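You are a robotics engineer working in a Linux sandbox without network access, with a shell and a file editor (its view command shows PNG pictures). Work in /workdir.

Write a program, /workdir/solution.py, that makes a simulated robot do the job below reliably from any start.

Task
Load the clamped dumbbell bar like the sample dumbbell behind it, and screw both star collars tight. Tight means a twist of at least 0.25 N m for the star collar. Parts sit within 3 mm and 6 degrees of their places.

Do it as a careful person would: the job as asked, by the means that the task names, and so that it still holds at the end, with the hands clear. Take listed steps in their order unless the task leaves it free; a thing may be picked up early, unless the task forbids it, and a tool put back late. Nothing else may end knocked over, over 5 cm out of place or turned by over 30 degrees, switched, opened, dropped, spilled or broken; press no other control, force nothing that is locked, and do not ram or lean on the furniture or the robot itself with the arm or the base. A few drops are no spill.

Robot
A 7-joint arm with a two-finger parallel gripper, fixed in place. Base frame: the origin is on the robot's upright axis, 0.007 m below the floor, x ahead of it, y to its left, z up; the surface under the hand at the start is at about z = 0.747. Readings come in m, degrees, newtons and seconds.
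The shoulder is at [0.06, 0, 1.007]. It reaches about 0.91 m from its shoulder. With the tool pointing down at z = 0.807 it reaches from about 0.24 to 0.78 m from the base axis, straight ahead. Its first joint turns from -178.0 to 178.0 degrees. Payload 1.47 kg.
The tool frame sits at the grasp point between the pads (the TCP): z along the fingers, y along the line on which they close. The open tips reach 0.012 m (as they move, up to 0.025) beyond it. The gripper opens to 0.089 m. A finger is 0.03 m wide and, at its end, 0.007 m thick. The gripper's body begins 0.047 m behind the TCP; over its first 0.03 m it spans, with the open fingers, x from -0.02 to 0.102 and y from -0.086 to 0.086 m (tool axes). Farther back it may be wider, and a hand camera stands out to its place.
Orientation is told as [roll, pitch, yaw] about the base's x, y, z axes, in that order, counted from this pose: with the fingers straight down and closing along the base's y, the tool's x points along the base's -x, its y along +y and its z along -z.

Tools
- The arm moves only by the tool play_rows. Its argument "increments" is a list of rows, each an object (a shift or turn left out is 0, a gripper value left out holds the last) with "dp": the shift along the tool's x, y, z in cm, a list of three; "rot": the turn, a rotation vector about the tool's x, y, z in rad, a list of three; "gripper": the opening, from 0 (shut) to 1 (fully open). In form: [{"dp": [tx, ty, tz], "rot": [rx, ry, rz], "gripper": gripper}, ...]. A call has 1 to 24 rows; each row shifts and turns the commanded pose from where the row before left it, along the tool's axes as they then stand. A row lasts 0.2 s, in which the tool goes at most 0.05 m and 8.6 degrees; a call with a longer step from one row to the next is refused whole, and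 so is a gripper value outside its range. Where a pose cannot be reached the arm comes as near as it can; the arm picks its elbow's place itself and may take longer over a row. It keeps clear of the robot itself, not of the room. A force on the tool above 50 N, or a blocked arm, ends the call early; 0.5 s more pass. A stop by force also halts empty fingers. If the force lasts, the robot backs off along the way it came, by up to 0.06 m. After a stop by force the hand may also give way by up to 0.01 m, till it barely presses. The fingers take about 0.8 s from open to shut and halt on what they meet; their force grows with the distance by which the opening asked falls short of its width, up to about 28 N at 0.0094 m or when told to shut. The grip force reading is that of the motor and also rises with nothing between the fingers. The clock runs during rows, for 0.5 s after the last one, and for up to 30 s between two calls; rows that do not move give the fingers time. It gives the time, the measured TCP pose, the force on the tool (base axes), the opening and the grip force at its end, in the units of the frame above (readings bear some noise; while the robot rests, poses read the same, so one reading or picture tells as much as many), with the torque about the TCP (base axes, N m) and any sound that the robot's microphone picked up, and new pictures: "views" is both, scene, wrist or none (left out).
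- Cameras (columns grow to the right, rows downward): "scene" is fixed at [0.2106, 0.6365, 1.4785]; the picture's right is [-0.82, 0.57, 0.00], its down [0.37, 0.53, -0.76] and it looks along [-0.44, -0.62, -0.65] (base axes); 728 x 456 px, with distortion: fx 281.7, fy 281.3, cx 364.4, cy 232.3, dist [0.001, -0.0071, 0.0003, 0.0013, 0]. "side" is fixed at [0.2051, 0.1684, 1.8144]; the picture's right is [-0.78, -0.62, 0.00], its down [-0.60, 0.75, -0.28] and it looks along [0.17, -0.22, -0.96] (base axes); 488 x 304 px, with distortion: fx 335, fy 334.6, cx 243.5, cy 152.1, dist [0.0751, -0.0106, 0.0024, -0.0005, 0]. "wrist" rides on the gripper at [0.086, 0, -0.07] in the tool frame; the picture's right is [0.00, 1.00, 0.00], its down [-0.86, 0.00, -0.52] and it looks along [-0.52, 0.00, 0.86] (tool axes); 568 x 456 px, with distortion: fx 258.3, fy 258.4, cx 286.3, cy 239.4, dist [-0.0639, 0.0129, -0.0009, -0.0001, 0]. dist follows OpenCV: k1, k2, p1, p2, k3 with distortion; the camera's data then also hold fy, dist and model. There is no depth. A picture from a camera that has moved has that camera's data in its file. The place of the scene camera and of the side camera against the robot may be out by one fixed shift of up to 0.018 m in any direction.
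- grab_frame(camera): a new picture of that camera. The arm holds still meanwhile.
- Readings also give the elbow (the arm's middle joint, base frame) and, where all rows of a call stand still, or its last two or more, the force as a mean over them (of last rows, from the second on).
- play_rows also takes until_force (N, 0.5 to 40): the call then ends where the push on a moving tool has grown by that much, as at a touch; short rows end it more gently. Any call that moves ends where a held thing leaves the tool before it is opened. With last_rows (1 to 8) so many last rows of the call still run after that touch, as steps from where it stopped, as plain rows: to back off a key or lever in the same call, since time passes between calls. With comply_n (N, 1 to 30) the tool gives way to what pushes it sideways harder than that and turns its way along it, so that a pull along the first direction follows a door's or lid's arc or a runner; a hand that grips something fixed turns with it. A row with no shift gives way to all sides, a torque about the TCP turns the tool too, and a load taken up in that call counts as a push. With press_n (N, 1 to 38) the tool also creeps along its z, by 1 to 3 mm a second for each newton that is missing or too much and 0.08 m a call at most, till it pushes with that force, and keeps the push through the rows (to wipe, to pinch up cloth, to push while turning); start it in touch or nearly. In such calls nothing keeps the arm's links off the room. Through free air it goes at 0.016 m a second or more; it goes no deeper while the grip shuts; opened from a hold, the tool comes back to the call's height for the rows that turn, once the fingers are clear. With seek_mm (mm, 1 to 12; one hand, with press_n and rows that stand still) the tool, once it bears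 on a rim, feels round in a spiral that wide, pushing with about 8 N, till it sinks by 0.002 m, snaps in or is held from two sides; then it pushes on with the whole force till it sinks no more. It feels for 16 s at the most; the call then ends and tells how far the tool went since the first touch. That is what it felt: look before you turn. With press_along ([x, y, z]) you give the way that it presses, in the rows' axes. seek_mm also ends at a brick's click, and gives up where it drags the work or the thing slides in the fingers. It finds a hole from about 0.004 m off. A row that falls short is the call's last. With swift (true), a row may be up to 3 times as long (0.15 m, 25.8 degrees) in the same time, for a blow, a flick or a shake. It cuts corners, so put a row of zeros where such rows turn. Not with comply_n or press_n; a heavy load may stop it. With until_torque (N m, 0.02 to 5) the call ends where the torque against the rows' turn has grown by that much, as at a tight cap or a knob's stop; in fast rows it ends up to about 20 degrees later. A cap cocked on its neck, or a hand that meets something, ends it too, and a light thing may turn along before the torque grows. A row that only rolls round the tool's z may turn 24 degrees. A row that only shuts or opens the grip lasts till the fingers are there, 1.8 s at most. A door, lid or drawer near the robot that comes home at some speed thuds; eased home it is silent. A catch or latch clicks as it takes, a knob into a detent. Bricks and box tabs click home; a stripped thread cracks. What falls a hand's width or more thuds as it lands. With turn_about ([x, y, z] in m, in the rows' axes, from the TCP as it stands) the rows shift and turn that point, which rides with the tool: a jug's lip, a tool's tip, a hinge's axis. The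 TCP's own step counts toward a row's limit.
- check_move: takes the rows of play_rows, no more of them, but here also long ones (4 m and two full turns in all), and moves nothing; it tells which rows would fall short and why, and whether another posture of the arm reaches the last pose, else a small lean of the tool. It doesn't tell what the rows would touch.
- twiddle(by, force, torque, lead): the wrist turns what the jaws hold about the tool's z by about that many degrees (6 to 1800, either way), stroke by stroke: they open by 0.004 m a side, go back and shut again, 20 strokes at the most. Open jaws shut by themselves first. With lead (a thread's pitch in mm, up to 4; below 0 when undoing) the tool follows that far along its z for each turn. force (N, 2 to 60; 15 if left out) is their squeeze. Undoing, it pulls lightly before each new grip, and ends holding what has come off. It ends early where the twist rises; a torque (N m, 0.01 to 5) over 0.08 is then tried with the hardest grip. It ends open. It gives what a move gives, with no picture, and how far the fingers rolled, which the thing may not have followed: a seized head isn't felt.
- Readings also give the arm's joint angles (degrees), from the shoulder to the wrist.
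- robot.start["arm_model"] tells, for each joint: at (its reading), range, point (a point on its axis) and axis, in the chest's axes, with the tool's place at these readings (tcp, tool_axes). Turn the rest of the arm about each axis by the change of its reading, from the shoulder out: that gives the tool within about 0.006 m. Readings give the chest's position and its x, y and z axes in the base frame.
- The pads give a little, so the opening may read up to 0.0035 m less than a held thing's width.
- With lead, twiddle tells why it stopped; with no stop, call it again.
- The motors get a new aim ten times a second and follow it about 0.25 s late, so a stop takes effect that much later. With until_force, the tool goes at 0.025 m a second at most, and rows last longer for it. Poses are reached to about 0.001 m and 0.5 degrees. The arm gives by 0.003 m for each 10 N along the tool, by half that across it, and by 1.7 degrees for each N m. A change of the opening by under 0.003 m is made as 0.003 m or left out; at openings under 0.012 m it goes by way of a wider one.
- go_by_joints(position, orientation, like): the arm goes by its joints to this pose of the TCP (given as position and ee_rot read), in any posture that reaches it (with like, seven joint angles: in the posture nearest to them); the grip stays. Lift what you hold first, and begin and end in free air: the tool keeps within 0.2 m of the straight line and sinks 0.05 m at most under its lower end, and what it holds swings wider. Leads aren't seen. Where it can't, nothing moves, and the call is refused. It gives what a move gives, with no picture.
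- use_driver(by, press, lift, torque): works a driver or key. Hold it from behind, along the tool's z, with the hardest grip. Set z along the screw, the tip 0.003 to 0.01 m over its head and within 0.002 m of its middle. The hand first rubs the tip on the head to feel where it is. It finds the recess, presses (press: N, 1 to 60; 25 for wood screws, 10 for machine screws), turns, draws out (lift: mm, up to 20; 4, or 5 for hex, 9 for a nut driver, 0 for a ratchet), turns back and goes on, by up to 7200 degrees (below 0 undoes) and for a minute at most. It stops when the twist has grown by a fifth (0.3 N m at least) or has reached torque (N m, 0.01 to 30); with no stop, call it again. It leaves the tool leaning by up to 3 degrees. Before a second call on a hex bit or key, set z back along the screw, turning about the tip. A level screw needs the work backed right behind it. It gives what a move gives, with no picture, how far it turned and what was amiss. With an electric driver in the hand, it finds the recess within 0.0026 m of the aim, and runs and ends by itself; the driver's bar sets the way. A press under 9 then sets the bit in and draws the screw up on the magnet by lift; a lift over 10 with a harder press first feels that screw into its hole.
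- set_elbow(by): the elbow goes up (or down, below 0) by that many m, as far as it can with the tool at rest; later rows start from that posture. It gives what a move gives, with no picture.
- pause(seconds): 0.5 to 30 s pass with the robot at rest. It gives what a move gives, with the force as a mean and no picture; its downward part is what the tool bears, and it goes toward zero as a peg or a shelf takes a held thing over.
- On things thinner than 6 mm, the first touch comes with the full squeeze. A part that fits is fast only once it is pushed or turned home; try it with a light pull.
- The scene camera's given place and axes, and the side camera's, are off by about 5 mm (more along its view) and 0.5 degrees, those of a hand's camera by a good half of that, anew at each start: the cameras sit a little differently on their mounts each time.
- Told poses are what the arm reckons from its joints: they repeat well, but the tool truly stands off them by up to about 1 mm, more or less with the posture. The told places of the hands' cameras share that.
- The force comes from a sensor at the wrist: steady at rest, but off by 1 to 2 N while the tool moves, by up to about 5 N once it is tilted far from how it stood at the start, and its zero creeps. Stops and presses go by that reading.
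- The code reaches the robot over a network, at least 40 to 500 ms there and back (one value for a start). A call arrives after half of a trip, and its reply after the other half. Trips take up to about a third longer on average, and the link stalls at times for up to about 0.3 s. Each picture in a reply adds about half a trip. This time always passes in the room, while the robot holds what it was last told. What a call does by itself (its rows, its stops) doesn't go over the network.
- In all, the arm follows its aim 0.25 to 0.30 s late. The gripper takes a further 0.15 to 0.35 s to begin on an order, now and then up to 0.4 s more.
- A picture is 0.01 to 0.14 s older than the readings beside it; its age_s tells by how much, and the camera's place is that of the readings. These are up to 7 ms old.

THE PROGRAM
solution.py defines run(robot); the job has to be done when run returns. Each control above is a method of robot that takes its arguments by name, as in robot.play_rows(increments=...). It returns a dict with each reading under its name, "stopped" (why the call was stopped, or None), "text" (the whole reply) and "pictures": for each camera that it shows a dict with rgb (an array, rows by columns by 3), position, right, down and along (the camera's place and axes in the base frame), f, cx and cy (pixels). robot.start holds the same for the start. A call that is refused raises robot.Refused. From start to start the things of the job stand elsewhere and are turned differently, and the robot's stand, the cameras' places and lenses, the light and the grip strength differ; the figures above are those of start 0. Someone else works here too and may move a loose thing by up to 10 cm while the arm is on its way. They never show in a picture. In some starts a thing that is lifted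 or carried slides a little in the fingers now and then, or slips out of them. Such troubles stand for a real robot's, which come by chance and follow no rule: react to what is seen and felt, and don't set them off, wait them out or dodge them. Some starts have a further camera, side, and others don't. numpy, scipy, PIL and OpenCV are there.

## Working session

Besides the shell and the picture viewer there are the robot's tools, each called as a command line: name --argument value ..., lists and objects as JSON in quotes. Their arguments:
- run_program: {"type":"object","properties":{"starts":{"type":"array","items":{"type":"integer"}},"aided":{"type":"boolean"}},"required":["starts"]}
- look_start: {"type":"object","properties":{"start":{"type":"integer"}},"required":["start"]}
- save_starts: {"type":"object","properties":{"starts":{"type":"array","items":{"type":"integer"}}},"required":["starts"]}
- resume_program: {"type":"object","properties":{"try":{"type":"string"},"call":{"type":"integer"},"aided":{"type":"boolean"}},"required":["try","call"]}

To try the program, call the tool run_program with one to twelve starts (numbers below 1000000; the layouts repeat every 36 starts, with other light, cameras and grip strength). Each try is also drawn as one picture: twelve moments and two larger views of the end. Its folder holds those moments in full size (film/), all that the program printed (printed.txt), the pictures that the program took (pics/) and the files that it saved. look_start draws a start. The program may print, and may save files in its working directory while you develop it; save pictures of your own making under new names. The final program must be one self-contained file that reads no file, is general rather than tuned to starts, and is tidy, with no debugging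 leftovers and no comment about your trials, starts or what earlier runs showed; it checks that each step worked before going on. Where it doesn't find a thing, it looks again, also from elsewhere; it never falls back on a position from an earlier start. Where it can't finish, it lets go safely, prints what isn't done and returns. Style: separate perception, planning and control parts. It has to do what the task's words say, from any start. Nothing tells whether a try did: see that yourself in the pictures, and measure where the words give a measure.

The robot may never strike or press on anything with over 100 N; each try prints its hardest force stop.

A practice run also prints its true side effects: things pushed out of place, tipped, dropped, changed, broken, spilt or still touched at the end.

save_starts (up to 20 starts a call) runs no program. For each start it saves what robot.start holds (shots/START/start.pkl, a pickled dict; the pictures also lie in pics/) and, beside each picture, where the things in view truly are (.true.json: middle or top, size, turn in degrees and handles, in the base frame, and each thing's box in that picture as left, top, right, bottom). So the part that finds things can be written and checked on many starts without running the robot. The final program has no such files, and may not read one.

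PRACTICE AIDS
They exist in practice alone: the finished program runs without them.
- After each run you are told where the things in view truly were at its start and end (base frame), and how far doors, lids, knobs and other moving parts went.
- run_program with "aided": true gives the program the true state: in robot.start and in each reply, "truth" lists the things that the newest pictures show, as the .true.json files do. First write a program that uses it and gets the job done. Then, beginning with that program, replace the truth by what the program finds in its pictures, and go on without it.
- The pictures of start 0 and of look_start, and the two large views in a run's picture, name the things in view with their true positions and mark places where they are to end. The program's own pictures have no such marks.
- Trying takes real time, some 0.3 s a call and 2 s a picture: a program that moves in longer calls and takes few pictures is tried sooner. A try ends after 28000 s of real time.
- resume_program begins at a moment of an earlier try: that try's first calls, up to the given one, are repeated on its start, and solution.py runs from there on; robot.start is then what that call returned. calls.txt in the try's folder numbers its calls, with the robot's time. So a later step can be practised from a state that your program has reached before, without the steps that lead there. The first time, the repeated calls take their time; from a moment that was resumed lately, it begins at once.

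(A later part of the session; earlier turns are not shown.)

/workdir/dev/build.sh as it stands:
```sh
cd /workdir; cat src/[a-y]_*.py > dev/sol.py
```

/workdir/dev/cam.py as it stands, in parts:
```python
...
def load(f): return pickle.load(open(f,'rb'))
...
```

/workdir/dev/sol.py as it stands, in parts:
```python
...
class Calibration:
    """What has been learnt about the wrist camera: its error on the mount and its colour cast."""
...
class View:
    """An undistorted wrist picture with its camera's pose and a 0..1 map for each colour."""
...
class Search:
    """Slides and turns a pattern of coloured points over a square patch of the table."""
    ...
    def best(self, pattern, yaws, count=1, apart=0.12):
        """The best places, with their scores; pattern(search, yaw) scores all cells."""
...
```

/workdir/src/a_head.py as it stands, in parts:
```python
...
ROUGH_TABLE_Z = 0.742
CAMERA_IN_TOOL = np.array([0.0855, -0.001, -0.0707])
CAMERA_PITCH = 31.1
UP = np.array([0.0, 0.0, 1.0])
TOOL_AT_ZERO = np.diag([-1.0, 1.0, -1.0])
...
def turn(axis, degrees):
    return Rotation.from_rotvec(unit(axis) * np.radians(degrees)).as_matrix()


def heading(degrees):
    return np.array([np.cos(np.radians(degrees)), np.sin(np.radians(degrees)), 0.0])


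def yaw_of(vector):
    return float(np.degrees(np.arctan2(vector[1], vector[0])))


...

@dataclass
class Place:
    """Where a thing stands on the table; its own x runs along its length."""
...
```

View /workdir/tmp/a.png

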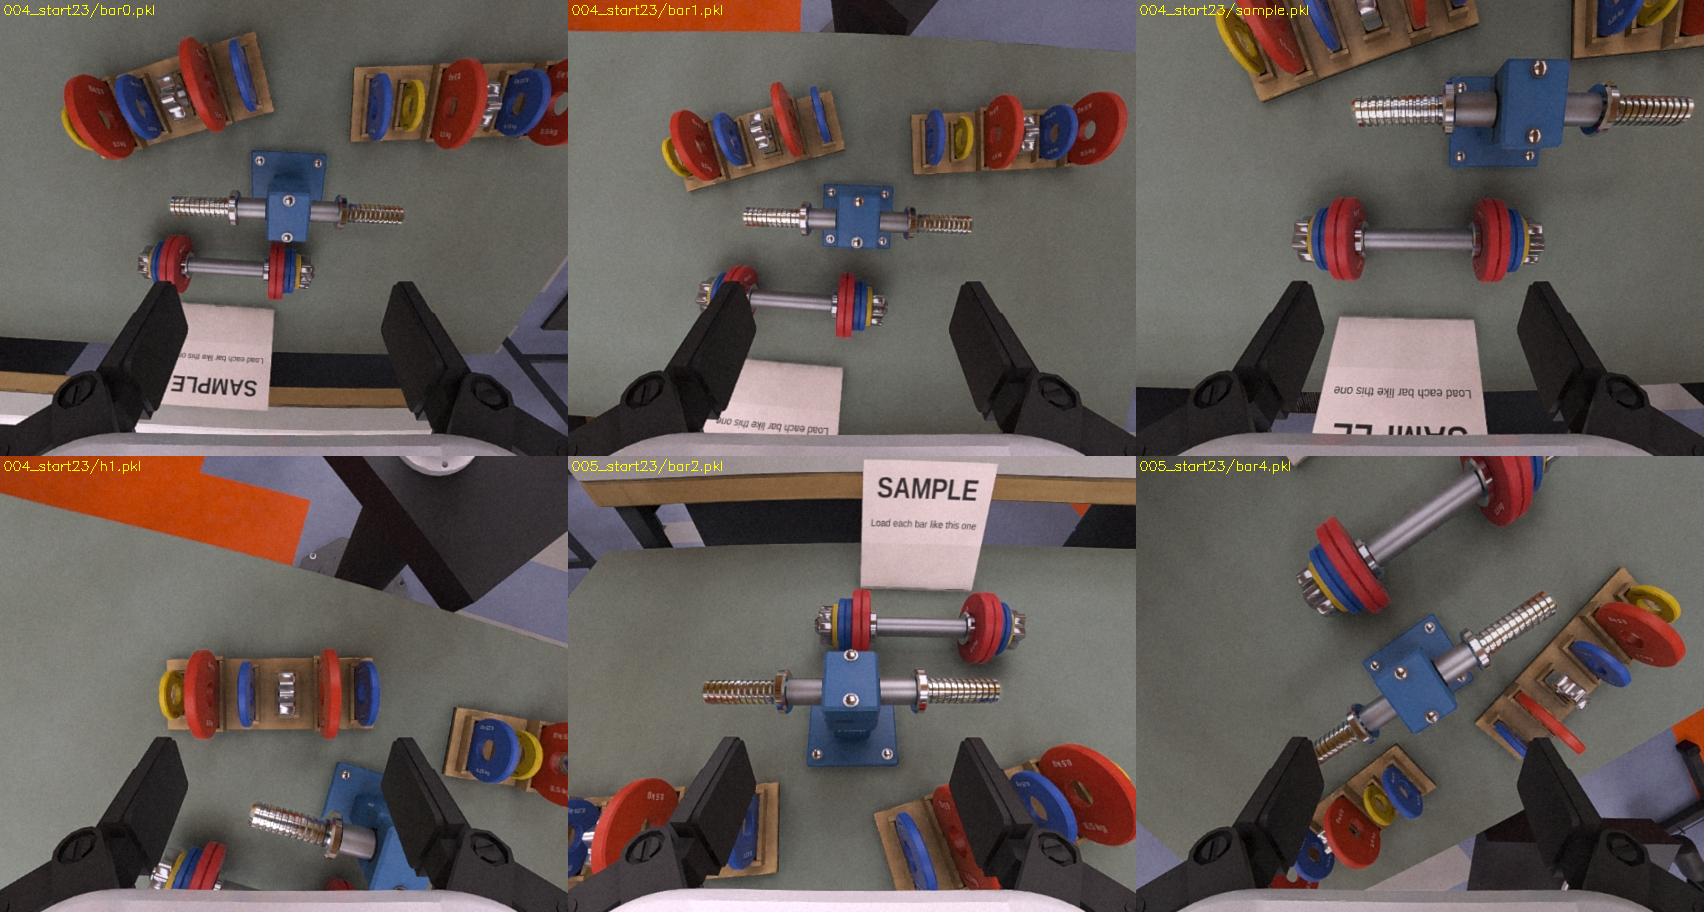

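```bash
cd /workdir && python - <<'E'
import pickle,numpy as np,json
np.set_printoptions(suppress=True,precision=4,linewidth=200)
s=pickle.load(open('shots/0/start.pkl','rb'))
print(s.keys()); 
for k,v in s['arm_model'].items(): print(k,np.array(v) if not isinstance(v,str) else v)
C=json.load(open('dev/clamps.json'))
for i in range(36):
    s=pickle.load(open(f'shots/{i}/start.pkl','rb'))
    print(i,s['position'],s['joint angles'],list(s['pictures']),C[str(i)] if isinstance(C,dict) else C[i])
E
sed -n 1,40p runs/006_start23/printed.txt; cat runs/006_start23/calls.txt | head -30
```

```text
dict_keys(['stopped', 'text', 'time_s', 'position', 'ee_rot', 'wrist_force', 'torque', 'width', 'finger_force', 'joint angles', 'elbow', 'chest position', 'chest axes', 'pictures', 'arm_model'])
at [-38.45 -16.08  -0.69 106.07  -0.21  90.06 140.89]
range [[-175.  175.]
 [-116.  118.]
 [-175.  175.]
 [  -3.  181.]
 [-175.  175.]
 [ -95.  178.]
 [-175.  175.]]
point [[ 0.06    0.      0.    ]
 [ 0.06    0.      0.    ]
 [-0.0036  0.0505  0.2815]
 [ 0.0355  0.0186  0.2961]
 [ 0.3011 -0.1977  0.3736]
 [ 0.3011 -0.1977  0.3736]
 [ 0.36   -0.2456  0.2766]]
axis [[ 0.      0.      1.    ]
 [ 0.6218  0.7831  0.    ]
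 [-0.2169  0.1723  0.9609]
 [ 0.6309  0.7758  0.0034]
 [ 0.7758 -0.6309  0.0001]
 [ 0.6309  0.7758 -0.0002]
 [-0.0009  0.0004 -1.    ]]
slides [False False False False False False False]
tcp [ 0.3598 -0.2455  0.1268]
tool_axes [[-1.      0.0002  0.0009]
 [ 0.0002  1.      0.0004]
 [-0.0009  0.0004 -1.    ]]
0 [0.3596, -0.2457, 1.1338] [-38.5, -16.1, -0.7, 106.1, -0.2, 90.1, 140.9] ['scene', 'wrist', 'side'] [[0.52, -0.09500000000000003, 0.742], 90.0]
1 [0.4702, 0.2512, 1.0729] [28.8, 0.4, 2.8, 99.0, -0.1, 80.6, -148.4] ['scene', 'wrist', 'side'] [[0.525, 0.010000000000000009, 0.742], 90.0]
2 [0.3852, 0.0697, 1.1437] [80.7, -41.9, -40.9, 110.8, -26.6, 102.0, -138.1] ['scene', 'wrist', 'side'] [[0.45, 0.41, 0.742], 130.0]
3 [-0.0209, 0.4022, 1.0971] [100.7, -12.9, 0.6, 109.1, 0.2, 83.8, -78.6] ['scene', 'wrist', 'side'] [[0.335, 0.62, 0.742], 145.0]
4 [-0.0945, 0.4711, 1.0798] [106.9, 3.4, 1.3, 94.4, -0.1, 82.2, -71.8] ['scene', 'wrist', 'side'] [[0.29500000000000004, 0.53, 0.742], 135.0]
5 [0.3912, 0.0247, 1.0625] [73.4, -49.1, -45.2, 125.8, -32.4, 92.8, -141.7] ['scene', 'wrist', 'side'] [[0.545, 0.345, 0.742], 125.0]
6 [0.0703, 0.4315, 1.1361] [87.5, -7.6, 1.0, 97.5, 0.1, 90.1, -91.5] ['scene', 'wrist', 'side'] [[0.6000000000000001, 0.4, 0.742], 125.0]
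7 [0.3825, 0.0827, 1.0634] [67.6, -39.2, -37.9, 126.7, -22.9, 86.4, -142.0] ['scene', 'wrist', 'side'] [[0.35000000000000003, 0.515, 0.742], 145.0]
8 [0.3913, -0.0174, 1.0796] [81.2, -59.8, -46.8, 121.2, -40.6, 104.2, -138.8] ['scene', 'wrist', 'side'] [[0.505, 0.19, 0.742], 105.0]
9 [0.4013, 0.3158, 1.1261] [42.1, -1.5, 0.6, 92.5, 0.0, 89.0, -137.3] ['scene', 'wrist', 'side'] [[0.35500000000000004, 0.515, 0.742], 145.0]
10 [0.3752, 0.2712, 1.0877] [44.0, -12.2, -2.9, 110.0, -0.6, 82.1, -138.8] ['scene', 'wrist', 'side'] [[0.47000000000000003, 0.495, 0.742], 125.0]
11 [0.1657, 0.4277, 1.0428] [75.6, -7.5, 0.5, 112.6, 0.1, 74.9, -103.8] ['scene', 'wrist', 'side'] [[0.37, 0.415, 0.742], 135.0]
12 [0.3926, 0.2761, 1.0684] [39.6, -9.1, 0.1, 110.1, 0.0, 79.0, -140.3] ['scene', 'wrist', 'side'] [[0.375, 0.475, 0.742], 155.0]
13 [0.3745, 0.1135, 1.0986] [69.0, -35.6, -34.0, 120.4, -19.0, 90.3, -139.8] ['scene', 'wrist', 'side'] [[0.505, 0.365, 0.742], 125.0]
14 [0.3504, 0.3373, 1.1104] [48.4, -5.9, 0.8, 99.9, 0.0, 86.0, -130.8] ['scene', 'wrist', 'side'] [[0.49, 0.4, 0.742], 125.0]
15 [0.4762, -0.2004, 1.1105] [-26.2, -2.7, 0.5, 96.4, -0.2, 86.2, 154.4] ['scene', 'wrist', 'side'] [[0.545, 0.07499999999999998, 0.742], 90.0]
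16 [0.2299, 0.3401, 1.0793] [62.7, -19.0, 0.7, 117.7, 0.2, 81.4, -116.7] ['scene', 'wrist', 'side'] [[0.505, 0.395, 0.742], 115.0]
17 [0.3966, 0.0336, 1.1082] [79.5, -47.3, -44.6, 116.5, -31.6, 99.5, -140.1] ['scene', 'wrist', 'side'] [[0.42000000000000004, 0.48, 0.742], 125.0]
18 [0.2365, 0.2756, 1.0633] [56.9, -29.6, 0.3, 128.7, 0.3, 80.9, -122.7] ['scene', 'wrist', 'side'] [[0.43000000000000005, 0.39, 0.742], 135.0]
19 [0.0904, 0.4633, 1.1193] [84.9, -1.8, 1.4, 93.9, 0.0, 87.8, -93.7] ['scene', 'wrist', 'side'] [[0.41500000000000004, 0.415, 0.742], 125.0]
20 [0.1145, 0.4428, 1.1417] [82.7, -4.5, 0.3, 93.2, 0.0, 91.2, -97.0] ['scene', 'wrist', 'side'] [[0.37, 0.375, 0.742], 85.0]
21 [0.3985, 0.2349, 1.0949] [47.6, -13.0, -11.2, 109.3, -2.5, 83.4, -143.0] ['scene', 'wrist', 'side'] [[0.405, 0.54, 0.742], 145.0]
22 [0.4142, 0.3371, 1.0376] [41.9, 1.8, 1.8, 103.2, -0.1, 74.8, -136.5] ['scene', 'wrist', 'side'] [[0.33, 0.565, 0.742], 140.0]
23 [0.39, 0.3646, 1.0591] [47.5, 2.4, 0.3, 99.0, 0.0, 78.6, -132.2] ['scene', 'wrist', 'side'] [[0.43000000000000005, 0.33499999999999996, 0.742], 115.0]
24 [0.0423, 0.4802, 1.126] [90.2, 1.7, 2.0, 88.8, -0.1, 89.5, -87.8] ['scene', 'wrist', 'side'] [[0.39, 0.505, 0.742], 135.0]
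25 [0.3418, 0.2955, 1.1142] [44.6, -13.0, 1.5, 106.4, 0.3, 86.5, -133.8] ['scene', 'wrist', 'side'] [[0.33, 0.52, 0.742], 135.0]
26 [0.3067, 0.3943, 1.0744] [56.2, -2.7, 1.8, 102.3, 0.0, 80.4, -122.1] ['scene', 'wrist', 'side'] [[0.515, 0.36, 0.742], 125.0]
27 [0.3136, -0.0656, 1.1505] [-85.4, -55.3, 32.1, 117.2, 27.9, 111.0, 125.1] ['scene', 'wrist', 'side'] [[0.61, 0.315, 0.742], 115.0]
28 [0.1207, 0.4183, 1.1131] [81.4, -10.3, 0.3, 104.0, 0.1, 86.1, -98.3] ['scene', 'wrist', 'side'] [[0.47500000000000003, 0.515, 0.742], 125.0]
29 [0.2351, 0.3918, 1.0922] [65.5, -9.5, 0.4, 106.6, 0.0, 82.8, -114.1] ['scene', 'wrist', 'side'] [[0.555, 0.295, 0.742], 120.0]
30 [0.4058, 0.2094, 1.0428] [52.8, -15.5, -19.0, 119.6, -5.2, 75.1, -144.2] ['scene', 'wrist', 'side'] [[0.465, 0.435, 0.742], 125.0]
31 [0.3802, 0.1677, 1.1509] [70.4, -24.9, -31.0, 106.5, -12.7, 95.0, -139.4] ['scene', 'wrist', 'side'] [[0.325, 0.475, 0.742], 135.0]
32 [0.2353, 0.4188, 1.0803] [66.3, -4.8, 1.0, 103.7, 0.0, 81.2, -112.9] ['scene', 'wrist', 'side'] [[0.37, 0.5, 0.742], 145.0]
33 [0.0477, 0.4375, 1.0584] [89.4, -8.2, 2.0, 110.9, 0.3, 77.3, -88.6] ['scene', 'wrist', 'side'] [[0.42500000000000004, 0.44, 0.742], 125.0]
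34 [0.3253, 0.1582, 1.0755] [54.4, -35.1, -16.9, 128.9, -9.6, 85.0, -138.6] ['scene', 'wrist', 'side'] [[0.35500000000000004, 0.505, 0.742], 145.0]
35 [0.2643, 0.4222, 1.0787] [63.9, -1.9, 0.2, 100.8, 0.0, 81.1, -115.9] ['scene', 'wrist', 'side'] [[0.365, 0.44999999999999996, 0.742], 135.0]
joints   t=4 at [ 158.  -119.4  155.5] err [ 0.6 -0.   0.5] [ 0.   0.  -0.2] F [-0.1  0.1  0. ] T [0.   0.01 0.  ] w 88.8 ff 0.0 
go       t=6 at [ 188.6 -127.8  114.9] err [ 0.2 -0.5 -0.1] [-0.1  0.   0. ] F [-0.1 -0.1 -0.1] T [-0.01  0.02  0.  ] w 20.7 ff 0.1 
go       t=7 at [ 188.3 -127.7   54.8] err [-0.1 -0.3 -0.2] [-0.1  0.   0. ] F [ 0.   0.1 -0.1] T [0.02 0.02 0.  ] w 20.7 ff 0.1 
down     t=11 at [ 188.5 -127.7    8.4] err [ 0.2 -0.4 -0.6] [-0.  -0.1  0. ] F [0.1 0.1 0.1] T [0. 0. 0.] w 20.7 ff 0.1 
jaw      t=13 at [ 188.6 -127.5    8.8] err [ 0.3 -0.2 -0.2] [-0.1  0.   0. ] F [-0.1  0.2  0.3] T [0.02 0.01 0.  ] w 11.3 ff 27.9 
lift     t=15 at [ 188.8 -127.3  134.8] err [ 0.4  0.1 -0.2] [-0.1  0.   0. ] F [-0.2 -0.  -5.1] T [0.   0.03 0.  ] w 10.8 ff 28.1 
go       t=17 at [163.1  -0.  135. ] err [-0.9 -0.   0. ] [-0.1 -0.1  0.1] F [ 0.1 -0.3 -5.1] T [-0.05 -0.01  0.  ] w 10.8 ff 27.9 
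pre      t=20 at [164.4  -0.2  49.3] err [ 0.4 -0.2  0.3] [-0.1 -0.1  0.1] F [-0.2 -0.  -4.8] T [-0.01  0.03  0.  ] w 10.8 ff 27.9 
corr     t=22 at [163.2   0.4  48.5] err [-0.4  0.2 -0.2] [-0.1 -0.1  0.1] F [-0.1 -0.1 -4.8] T [-0.02  0.01  0.  ] w 10.8 ff 27.7 
in       t=24 at [144.3  -0.1  48.1] err [ 0.7 -0.3 -0.6] [0.  0.  0.1] F [ 1.1 -1.1 -4.9] T [ 0.02  0.02 -0.02] w 10.8 ff 27.8 
in       t=26 at [131.8  -0.4  48. ] err [ 0.2 -0.6 -0.7] [ 0.2 -0.1  0.1] F [ 0.6 -2.7 -5.1] T [0.14 0.02 0.01] w 10.8 ff 28.0 
in       t=27 at [119.9  -0.5  47.9] err [ 0.3 -0.7 -0.8] [ 0.2 -0.1  0.1] F [ 0.8 -2.3 -5.6] T [0.12 0.   0.01] w 10.8 ff 27.8 
in       t=28 at [107.5  -0.2  48.3] err [-0.1 -0.4 -0.4] [ 0.1 -0.1  0.1] F [ 0.7 -2.4 -5.6] T [ 0.1  -0.04  0.  ] w 10.8 ff 28.3 
in       t=30 at [96.  -0.4 48.4] err [ 0.4 -0.6 -0.3] [ 0.1 -0.   0.1] F [ 0.9 -2.1 -6. ] T [0.12 0.01 0.  ] w 10.8 ff 28.2 
in       t=31 at [86.9  0.  48.1] err [-0.2 -0.2 -0.6] [ 0.1 -0.1  0.1] F [ 0.4 -1.3 -5.2] T [0.1 0.  0. ] w 10.8 ff 28.1 
open     t=33 at [87.5  0.2 49.3] err [0.4 0.  0.6] [ 0.1 -0.1  0.1] F [0.  0.1 0.1] T [ 0.01 -0.    0.01] w 16.8 ff 0.0 
go       t=36 at [87.2  0.4 98.4] err [ 0.1  0.2 -0.3] [-0.  -0.1  0.1] F [-0.2  0.1  0.1] T [ 0.01  0.02 -0.01] w 16.8 ff 0.0 
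go       t=39 at [165.6   0.3  90.5] err [0.6 0.3 0.5] [-0.1 -0.1  0.2] F [-0.1  0.   0.2] T [-0.    0.02  0.  ] w 32.0 ff 0.1 
go       t=41 at [165.7   0.6  13.8] err [0.7 0.6 0.8] [-0.2  0.   0. ] F [-0.4  0.2  0.3] T [0.   0.06 0.  ] w 32.0 ff 0.0 
push     t=46 at [96.7 -0.2 13.8] err [ 0.  -0.2  0.8] [-0.3 -0.1  0.5] F [1.9 0.3 0. ] T [-0.01 -0.03  0.02] w 32.0 ff 0.1 ['stopped in row 21: the force on the tool changed by as much as was asked; the commanded pose now lies on the r']
wait     t=47 at [96.9 -0.2 13.8] err [ 0.2 -0.2  0.8] [-0.3 -0.1  0.1] F [ 1.2  0.  -0.1] T [-0.   -0.03  0.03] w 32.0 ff 0.2 
go       t=48 at [105.5   0.   13.6] err [-1.2  0.   0.6] [-0.3 -0.1  0. ] F [-0.2 -0.1  0. ] T [-0.01  0.02  0.  ] w 32.0 ff 0.1 
go       t=51 at [106.7   0.2 112.4] err [ 0.1  0.2 -0.6] [-0.  -0.1  0. ] F [-0.1  0.2  0. ] T [ 0.    0.01 -0.01] w 32.0 ff 0.0 
go       t=54 at [ 275.3 -136.6  115.3] err [-0.2  0.3  0.3] [-0.1 -0.2 -0. ] F [-0.2  0.1  0. ] T [0.   0.03 0.  ] w 18.9 ff 0.1 
go       t=56 at [ 275.  -137.1   55.5] err [-0.6 -0.2  0.5] [-0.1 -0.2 -0. ] F [-0.  -0.1  0.2] T [-0.02  0.02  0.  ] w 18.9 ff 0.0 
down     t=60 at [ 275.4 -136.5   -7.2] err [-0.2  0.5  0.8] [-0.1 -0.2 -0. ] F [-0.1  0.1  0.1] T [0.02 0.01 0.  ] w 18.9 ff 0.1 
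jaw      t=62 at [ 275.4 -136.5   -7.1] err [-0.2  0.5  0.9] [-0.1 -0.1 -0. ] F [0.3 0.1 0.1] T [-0.    0.05  0.  ] w 8.7 ff 27.6 
lift     t=64 at [ 275.2 -136.9  136.1] err [-0.4  0.1  1.1] [-0.1 -0.2 -0. ] F [-0.2 -0.  -2.4] T [-0.01  0.04  0.  ] w 8.7 ff 27.8 
go       t=67 at [163.2   1.6 136.2] err [-0.8  1.6  1.2] [-0.1 -0.  -0.1] F [-0.1  0.6 -2.1] T [0.04 0.   0.  ] w 8.7 ff 27.7 
pre      t=69 at [163.6   0.1  43. ] err [-0.4  0.1  1. ] [-0.1 -0.1  0. ] F [-0.1 -0.1 -2.3] T [-0.01  0.02  0.  ] w 8.7 ff 28.0 
corr     t=71 at [163.5   0.2  42.2] err [-1.   0.3  1.2] [-0.1 -0.1  0. ] F [-0.1  0.2 -2.3] T [0.02 0.01 0.  ] w 8.7 ff 28.3 
in       t=73 at [144.2   0.5  42. ] err [-0.2  0.6  1. ] [-0.1  0.   0. ] F [ 0.2  0.  -2.5] T [ 0.02 -0.02 -0.01] w 8.7 ff 28.4 
in       t=75 at [132.4  -0.6  42.4] err [ 0.  -0.5  1.4] [0. 0. 0.] F [ 1.  -1.8 -0.3] T [ 0.07  0.02 -0.01] w 8.7 ff 27.6 
in       t=76 at [120.7  -0.1  42.5] err [ 0.3 -0.   1.5] [ 0.   0.  -0.1] F [ 0.9 -1.5 -0.2] T [0.05 0.02 0.  ] w 8.7 ff 27.5 
in       t=78 at [107.7   0.   42.5] err [-0.7  0.1  1.5] [-0.1 -0.1 -0.1] F [-0.1 -0.5 -2.1] T [ 0.01 -0.    0.  ] w 8.7 ff 28.1 
in       t=79 at [103.4   0.   42.6] err [-0.6  0.1  1.6] [-0.1 -0.  -0.1] F [ 0.3 -1.  -0.9] T [ 0.03 -0.   -0.01] w 8.7 ff 28.2 
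open     t=81 at [104.4   0.   42.5] err [0.4 0.1 1.5] [-0.1 -0.1 -0.1] F [ 0.1 -0.1  0. ] T [-0.02 -0.   -0.01] w 14.7 ff 0.0 
go       t=83 at [103.7   0.2  91.5] err [-0.2  0.2  0.5] [-0.1 -0.1 -0.1] F [-0.1 -0.1 -0.1] T [-0.02  0.01  0.  ] w 14.7 ff 0.1 
go       t=86 at [164.8   0.3  90.5] err [-0.2  0.3  0.5] [-0.2  0.1  0. ] F [-0.1 -0.3  0.1] T [-0.05  0.01  0.  ] w 32.0 ff 0.0 
go       t=88 at [164.7   0.6  14. ] err [-0.3  0.6  1. ] [0. 0. 0.] F [-0.1  0.   0.2] T [-0.01  0.01  0.  ] w 32.0 ff 0.1 
1 4.0 s go_by_joints
2 5.8 s play_rows
3 7.4 s play_rows
4 7.7 s grab_frame
5 10.6 s play_rows
6 12.6 s play_rows
7 15.3 s play_rows
8 15.5 s grab_frame
9 17.4 s play_rows
10 19.9 s play_rows
11 20.1 s grab_frame
12 21.9 s play_rows
13 24.1 s play_rows
14 25.5 s play_rows
15 27.1 s play_rows
16 28.5 s play_rows
17 29.9 s play_rows
18 31.3 s play_rows
19 33.2 s play_rows
20 33.6 s grab_frame
21 35.8 s play_rows
22 39.1 s play_rows
23 40.7 s play_rows
24 45.7 s play_rows
25 46.9 s pause
26 47.2 s grab_frame
27 48.5 s play_rows
28 50.6 s play_rows
29 54.5 s play_rows
30 56.0 s play_rows
```

```bash
cd /workdir && cat >> src/a_head.py <<'E'
E
python - <<'E'
import re
p='/workdir/src/a_head.py'
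s=open(p).read()
if 'Pose = ' not in s:
    s=s.replace('@dataclass\nclass Place:','''class Pose(namedtuple("Pose", "position axes")):
    """Where the TCP is, and the tool's axes as columns."""

    def moved(self, shift):
        return Pose(self.position + shift, self.axes)

    def swung(self, pivot, axis, degrees):
        rotation = turn(axis, degrees)
        return Pose(pivot + rotation @ (self.position - pivot), rotation @ self.axes)

    def at_height(self, z):
        return self.moved((z - self.position[2]) * UP)

    def world(self, points):
        return self.position + np.asarray(points, float) @ self.axes.T

    def local(self, points):
        return (np.asarray(points, float) - self.position) @ self.axes


@dataclass
class Place:''')
open(p,'w').write(s)
E
cat > src/m_plan.py <<'E'


# ======================================================================================
# Planning
# ======================================================================================

def upright(camera_yaw):
    """Tool axes with the fingers straight down and the camera's side toward this heading."""
    return np.column_stack([heading(camera_yaw), heading(camera_yaw - 90), -UP])


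def wrap(degrees):
    return (degrees + 180) % 360 - 180


class Reach:
    """Tells which poses the arm takes at ease: elbow up and bent, wrist far from flipping over."""
    HOME = (0, 0, 0, 100, 0, 80, 0)
    MOVING = [0, 1, 3, 4, 5, 6]

    def __init__(self, start):
        model, chest = start["arm_model"], np.asarray(start["chest position"])
        self.zero = np.radians(model["at"])
        self.points = np.asarray(model["point"]) + chest
        self.axes = np.asarray(model["axis"])
        self.tool = Pose(np.asarray(model["tcp"]) + chest, np.asarray(model["tool_axes"]).T)
        self.shoulder = self.points[0]

    def bearing(self, point):
        return yaw_of(point - self.shoulder)

    def outward(self, point):
        return heading(self.bearing(point))

    def posture(self, point):
        return [self.bearing(point), *self.HOME[1:]]

    def _forward(self, angles):
        rotation, shift, axes, points = np.eye(3), np.zeros(3), [], []
        steps = Rotation.from_rotvec(self.axes * (angles - self.zero)[:, None]).as_matrix()
        for axis, point, step in zip(self.axes, self.points, steps):
            axes.append(rotation @ axis)
            points.append(rotation @ point + shift)
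            shift = shift + rotation @ (point - step @ point)
            rotation = rotation @ step
        tool = Pose(rotation @ self.tool.position + shift, rotation @ self.tool.axes)
        return tool, np.hstack([np.cross(axes, tool.position - np.array(points)), axes]).T

    def joints(self, pose):
        """Joint angles for the pose, or None where it is out of reach."""
        angles = np.radians(self.posture(pose.position))
        angles[6] = np.radians(wrap(self.bearing(pose.position) - yaw_of(pose.axes[:, 1]) - 90))
        for _ in range(30):
            tool, jacobian = self._forward(angles)
            error = np.r_[pose.position - tool.position, Rotation.from_matrix(pose.axes @ tool.axes.T).as_rotvec()]
            if np.abs(error).max() < 1e-3:
                return np.degrees(angles)
            jacobian = jacobian[:, self.MOVING]
            change = jacobian.T @ np.linalg.solve(jacobian @ jacobian.T + 1e-4 * np.eye(6), error)
            angles[self.MOVING] += change * min(1, 0.3 / np.abs(change).max())
        return None

    def ease(self, *poses):
        """Degrees to spare at the tightest joint of the worst pose; below 0 is too tight."""
        spare = []
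        for pose in poses:
            angles = self.joints(pose)
            if angles is None:
                return -90.0
            spare += [angles[3] - 38, 172 - angles[3], 80 - abs(angles[4]), angles[5] - 12, 165 - abs(angles[6])]
        return min(spare)

    def easiest(self, options, poses=lambda option: [option], enough=10):
        """The first option whose poses leave enough to spare, or else the one that leaves most."""
        rated = []
        for option in options:
            rated.append((self.ease(*poses(option)), option))
            if rated[-1][0] >= enough:
                break
        return max(rated, key=lambda entry: entry[0])[1]

    def viewpoint(self, target, distance, camera_yaw, tilt, lean_axis=None):
        """A pose that shows the target above the fingers, leaning as far as the reach calls for."""
        axes = turn(heading(camera_yaw - 90), tilt) @ upright(camera_yaw)
        sight = turn((0, 1, 0), SIGHT_ABOVE_MIDDLE - CAMERA_PITCH) @ UP
        pose = Pose(target - axes @ (CAMERA_IN_TOOL + distance * sight), axes)
        lean_axis = heading(self.bearing(target) - 90) if lean_axis is None else lean_axis
        return self.easiest(pose.swung(target, lean_axis, lean) for lean in LEANS)

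    def arc(self, start, end):
        """Poses from start to end that go round the shoulder and don't wind the wrist past its stop."""
        def polar(pose):
            bearing = self.bearing(pose.position)
            lean = Rotation.align_vectors([pose.axes[:, 2]], [-UP])[0]
            twist = wrap(yaw_of(lean.inv().apply(pose.axes[:, 0].copy())) - bearing)
            return np.r_[bearing, np.hypot(*(pose.position - self.shoulder)[:2]), pose.position[2], twist,
                         turn(UP, -bearing) @ lean.as_rotvec()]

        def pose_at(bearing, radius, height, twist, *lean):
            axes = turn(UP, bearing) @ Rotation.from_rotvec(lean).as_matrix() @ upright(twist)
            return Pose(self.shoulder + radius * heading(bearing), axes).at_height(height)

        ends = polar(start), polar(end)
        fine = [pose_at(*values) for values in np.linspace(*ends, 13)]
        count = int(np.ceil(12 * max(rows_between(a, b) for a, b in zip(fine, fine[1:])) + 1e-6))
        return [pose_at(*values) for values in np.linspace(*ends, count + 1)[1:]]


def rows_between(start, end, step=0.04, degrees=8.0):
    angle = np.degrees(Rotation.from_matrix(start.axes.T @ end.axes).magnitude())
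    return max(np.linalg.norm(end.position - start.position) / step, angle / degrees)


def line(start, end, step=0.03):
    """Poses on the straight way from start to end, one for each row."""
    count = int(np.ceil(rows_between(start, end, step) + 1e-6))
    twist = Rotation.from_matrix(start.axes.T @ end.axes).as_rotvec()
    return [Pose(start.position + share * (end.position - start.position),
                 start.axes @ Rotation.from_rotvec(share * twist).as_matrix())
            for share in np.arange(1, count + 1) / count]
E
sed -i 's/^CAMERA_PITCH = 31.1/CAMERA_PITCH = 31.1\nSIGHT_ABOVE_MIDDLE = 8\nLEANS = (0, 8, -8, 16, -16, 24, -24, 32, 40)\nFULL_OPENING = 0.0888/' src/a_head.py
cat > src/p_arm.py <<'E'


# ======================================================================================
# Control
# ======================================================================================

class Trouble(Exception):
    """A step did not work."""


REST = [None] * 3


class Arm:
    """Moves the tool. Rows count from the commanded pose, which is tracked here as aim."""

    def __init__(self, robot, reach):
        self.robot, self.reach = robot, reach
        self.reading = robot.start
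        self.aim = self.pose

    @property
    def pose(self):
        axes = Rotation.from_euler("xyz", self.reading["ee_rot"], degrees=True).as_matrix() @ TOOL_AT_ZERO
        return Pose(np.asarray(self.reading["position"], float), axes)

    @property
    def force(self):
        return np.asarray(self.reading.get("mean force", self.reading["wrist_force"]), float)

    @property
    def torque(self):
        return np.asarray(self.reading["torque"], float)

    @property
    def width(self):
        return self.reading["width"]

    def _row(self, step):
        if step is None:
            return {}
        if not isinstance(step, Pose):
            return {"gripper": float(np.clip(step / FULL_OPENING, 0, 1))}
        before, self.aim = self.aim, step
        return {"dp": (100 * before.local(step.position)).tolist(),
                "rot": Rotation.from_matrix(before.axes.T @ step.axes).as_rotvec().tolist()}

    def play(self, steps, **limits):
        """Run steps: a pose, an opening or None for a rest. Tells whether a stop ended them."""
        for first in range(0, len(steps), 24):
            rows = [self._row(step) for step in steps[first:first + 24]]
            self.reading = self.robot.play_rows(increments=rows, **limits)
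            fell_short = "out of reach" in self.reading["text"]
            if self.reading["stopped"] or fell_short:
                self.aim = self.pose
                if fell_short:
                    raise Trouble("a pose is out of reach")
                return True
        return False

    def recentre(self, share=0.5):
        """At rest in free air the measured pose shows where the commanded one has crept to."""
        twist = Rotation.from_matrix(self.aim.axes.T @ self.pose.axes).as_rotvec()
        self.aim = Pose(self.aim.position + share * (self.pose.position - self.aim.position),
                        self.aim.axes @ Rotation.from_rotvec(share * twist).as_matrix())

    def jump(self, pose):
        """Go by the joints, into the posture that the plans count on."""
        angles = Rotation.from_matrix(pose.axes @ TOOL_AT_ZERO).as_euler("xyz", degrees=True)
        self.reading = self.robot.go_by_joints(position=pose.position.tolist(), orientation=angles.tolist(),
                                               like=self.reach.posture(pose.position))
        self.aim = self.pose

    def travel(self, pose):
        if self.play(self.reach.arc(self.aim, pose) + REST):
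            raise Trouble("the arm was stopped on its way: " + self.reading["stopped"])
        self.recentre()
E
cat > dev/e7.py <<'E'


import pickle
def run(robot):
    np.set_printoptions(suppress=True,linewidth=200,precision=3)
    reach=Reach(robot.start); arm=Arm(robot,reach); cal=Calibration()
    shots={}
    truth={}
    def shot(name):
        r=robot.grab_frame(camera='wrist'); d=dict(r['pictures']['wrist']); d['tool']=tuple(arm.pose); d['width']=arm.width; d['truth']=r.get('truth')
        shots[name]=d
        j=reach.joints(arm.aim)
        print(name,arm.reading['time_s'],arm.reading['joint angles'],None if j is None else np.round(j),np.round(1000*(arm.pose.position-arm.aim.position),1),arm.force)
        return d
    vs=[View(p,0.0888,cal) for k,p in robot.start['pictures'].items()]
    for k,v in zip(robot.start['pictures'],vs):
        if k!='wrist': v.clear[:]=1
    (sc,clamp),=Search(vs,np.array([0.4,0.2,ROUGH_TABLE_Z]),0.6,0.005).best(clamp_pattern,np.arange(0,180,10))
    az=reach.bearing(clamp.origin); print(sc,clamp)
    arm.jump(Pose(reach.shoulder+0.38*heading(az),turn(heading(az-90),28)@upright(az)).at_height(1.14)); arm.play(REST)
    d=shot('survey')
    v=View(d,arm.width,cal)
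    (sc,clamp),=Search([v],clamp.origin,0.06,0.003).best(clamp_pattern,np.arange(az,az+180,4)); print(sc,clamp)
    T=d['truth']; T=T['things'] if isinstance(T,dict) else T
    az=reach.bearing(clamp.origin)
    for n,(dist,yaw,tilt) in enumerate([(0.28,80,35),(0.25,80,0),(0.24,0,15),(0.25,-80,0),(0.28,-80,35)]):
        arm.travel(reach.viewpoint(clamp.origin+0.06*UP,dist,az+yaw,tilt)); shot('cal%d'%n)
    for t in T:
        if 'sample' in t['name']:
            c=np.array(t['centre']); yaw=t['yaw']+90
            if heading(yaw)@reach.outward(c)<0: yaw+=180
            for n,s in enumerate((-1,1)):
                arm.travel(reach.viewpoint(c+s*0.095*heading(yaw+90),0.29,yaw,31,heading(yaw-90))); shot('sample%d'%n)
    n=0
    for t in sorted(T,key=lambda t:-reach.bearing(np.array(t['centre']))):
        if 'holder' in t['name']:
            c=np.array(t['centre']); yaw=t['yaw']+90
            if heading(yaw)@reach.outward(c)<0: yaw+=180
            arm.travel(reach.viewpoint(c,0.29,yaw,15)); shot('holder%d'%n); n+=1
    pickle.dump(dict(shots=shots,start={k:v for k,v in robot.start.items() if k!='pictures'}),open('shots.pkl','wb'))
E
sh dev/build.sh; cat dev/sol.py dev/e7.py > solution.py; python - <<'E'
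import sys; sys.path.insert(0,'/workdir')
import pickle,time
from solution import *
np.set_printoptions(suppress=True,linewidth=200,precision=3)
s=pickle.load(open('/workdir/shots/6/start.pkl','rb')); reach=Reach(s)
for r in (0.47,0.57,0.68):
  o=np.array([0.06+r,0,0.742]);prev=Pose(reach.shoulder+0.38*heading(0),turn(heading(-90),28)@upright(0)).at_height(1.14); print(reach.joints(prev))
  for dist,yaw,tilt in [(0.28,80,35),(0.25,80,0),(0.24,0,15),(0.25,-80,0),(0.28,-80,35)]:
    t=time.time();p=reach.viewpoint(o+0.06*UP,dist,yaw,tilt); a=reach.arc(prev,p); print(r,yaw,tilt,p.position,p.axes[:,2],reach.joints(p),len(a),round(reach.ease(*a)),np.abs(a[-1].axes-p.axes).max()<1e-6,round(time.time()-t,3)); prev=p
import scipy;print(scipy.__version__,cv2.__version__,np.__version__)
E
```

```text
[  0.01  -40.255   0.    133.543  -0.007  58.712   0.005]
0.47 80 35 [ 0.516 -0.086  0.969] [ 0.1    0.565 -0.819] [ -26.238    5.074    0.     114.43    34.81    74.705 -119.974] 11 39 True 0.013
0.47 80 0 [0.533 0.012 0.961] [ 0.  0. -1.] [  1.504   1.036   0.    116.772  -0.002  62.19  -78.503] 5 50 True 0.006
0.47 0 15 [ 0.5   -0.001  0.949] [ 0.259  0.    -0.966] [ -0.121 -14.291   0.    139.822   0.049  39.469  -0.163] 11 27 True 0.011
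0.47 -80 0 [ 0.531 -0.013  0.961] [ 0.  0. -1.] [ -1.523   0.674   0.    117.188  -0.002  62.137  78.47 ] 11 30 True 0.011
0.47 -80 35 [0.514 0.086 0.969] [ 0.1   -0.565 -0.819] [ 26.326   4.761   0.    114.796 -34.8    74.697 120.061] 5 45 True 0.008
[  0.01  -40.255   0.    133.543  -0.007  58.712   0.005]
0.57 80 35 [ 0.616 -0.086  0.969] [ 0.1    0.565 -0.819] [ -22.019   22.126    0.      92.111   35.21    76.854 -113.709] 11 40 True 0.011
0.57 80 0 [0.633 0.012 0.961] [ 0.  0. -1.] [  1.242  20.088   0.     91.9    -0.     68.009 -78.765] 5 51 True 0.006
0.57 0 15 [ 0.6   -0.001  0.949] [ 0.259  0.    -0.966] [ -0.096   4.328   0.    119.68    0.039  40.991  -0.129] 11 29 True 0.011
0.57 -80 0 [ 0.631 -0.013  0.961] [ 0.  0. -1.] [-1.256 19.706  0.    92.432 -0.    67.859 78.737] 11 31 True 0.01
0.57 -80 35 [0.614 0.086 0.969] [ 0.1   -0.565 -0.819] [ 22.075  21.776   0.     92.599 -35.222  76.761 113.823] 5 45 True 0.006
[  0.01  -40.255   0.    133.543  -0.007  58.712   0.005]
0.68 80 35 [ 0.726 -0.086  0.969] [ 0.1    0.565 -0.819] [ -19.175   48.098    0.      51.81    34.529   87.086 -103.165] 11 14 True 0.013
0.68 80 0 [0.721 0.012 0.96 ] [ 0.139  0.    -0.99 ] [  1.126  32.443   0.     75.563  -0.171  63.993 -78.816] 5 20 True 0.009
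0.68 0 15 [ 0.71  -0.001  0.949] [ 0.259  0.    -0.966] [-0.079 24.867  0.    91.533  0.031 48.597 -0.103] 11 37 True 0.014
0.68 -80 0 [ 0.719 -0.013  0.96 ] [ 0.139  0.    -0.99 ] [-1.14  32.013  0.    76.281  0.18  63.704 78.785] 11 38 True 0.013
0.68 -80 35 [0.724 0.086 0.969] [ 0.1   -0.565 -0.819] [ 19.197  47.439   0.     52.899 -34.539  86.736 103.418] 5 15 True 0.008
1.16.1 4.12.0 2.3.5
```

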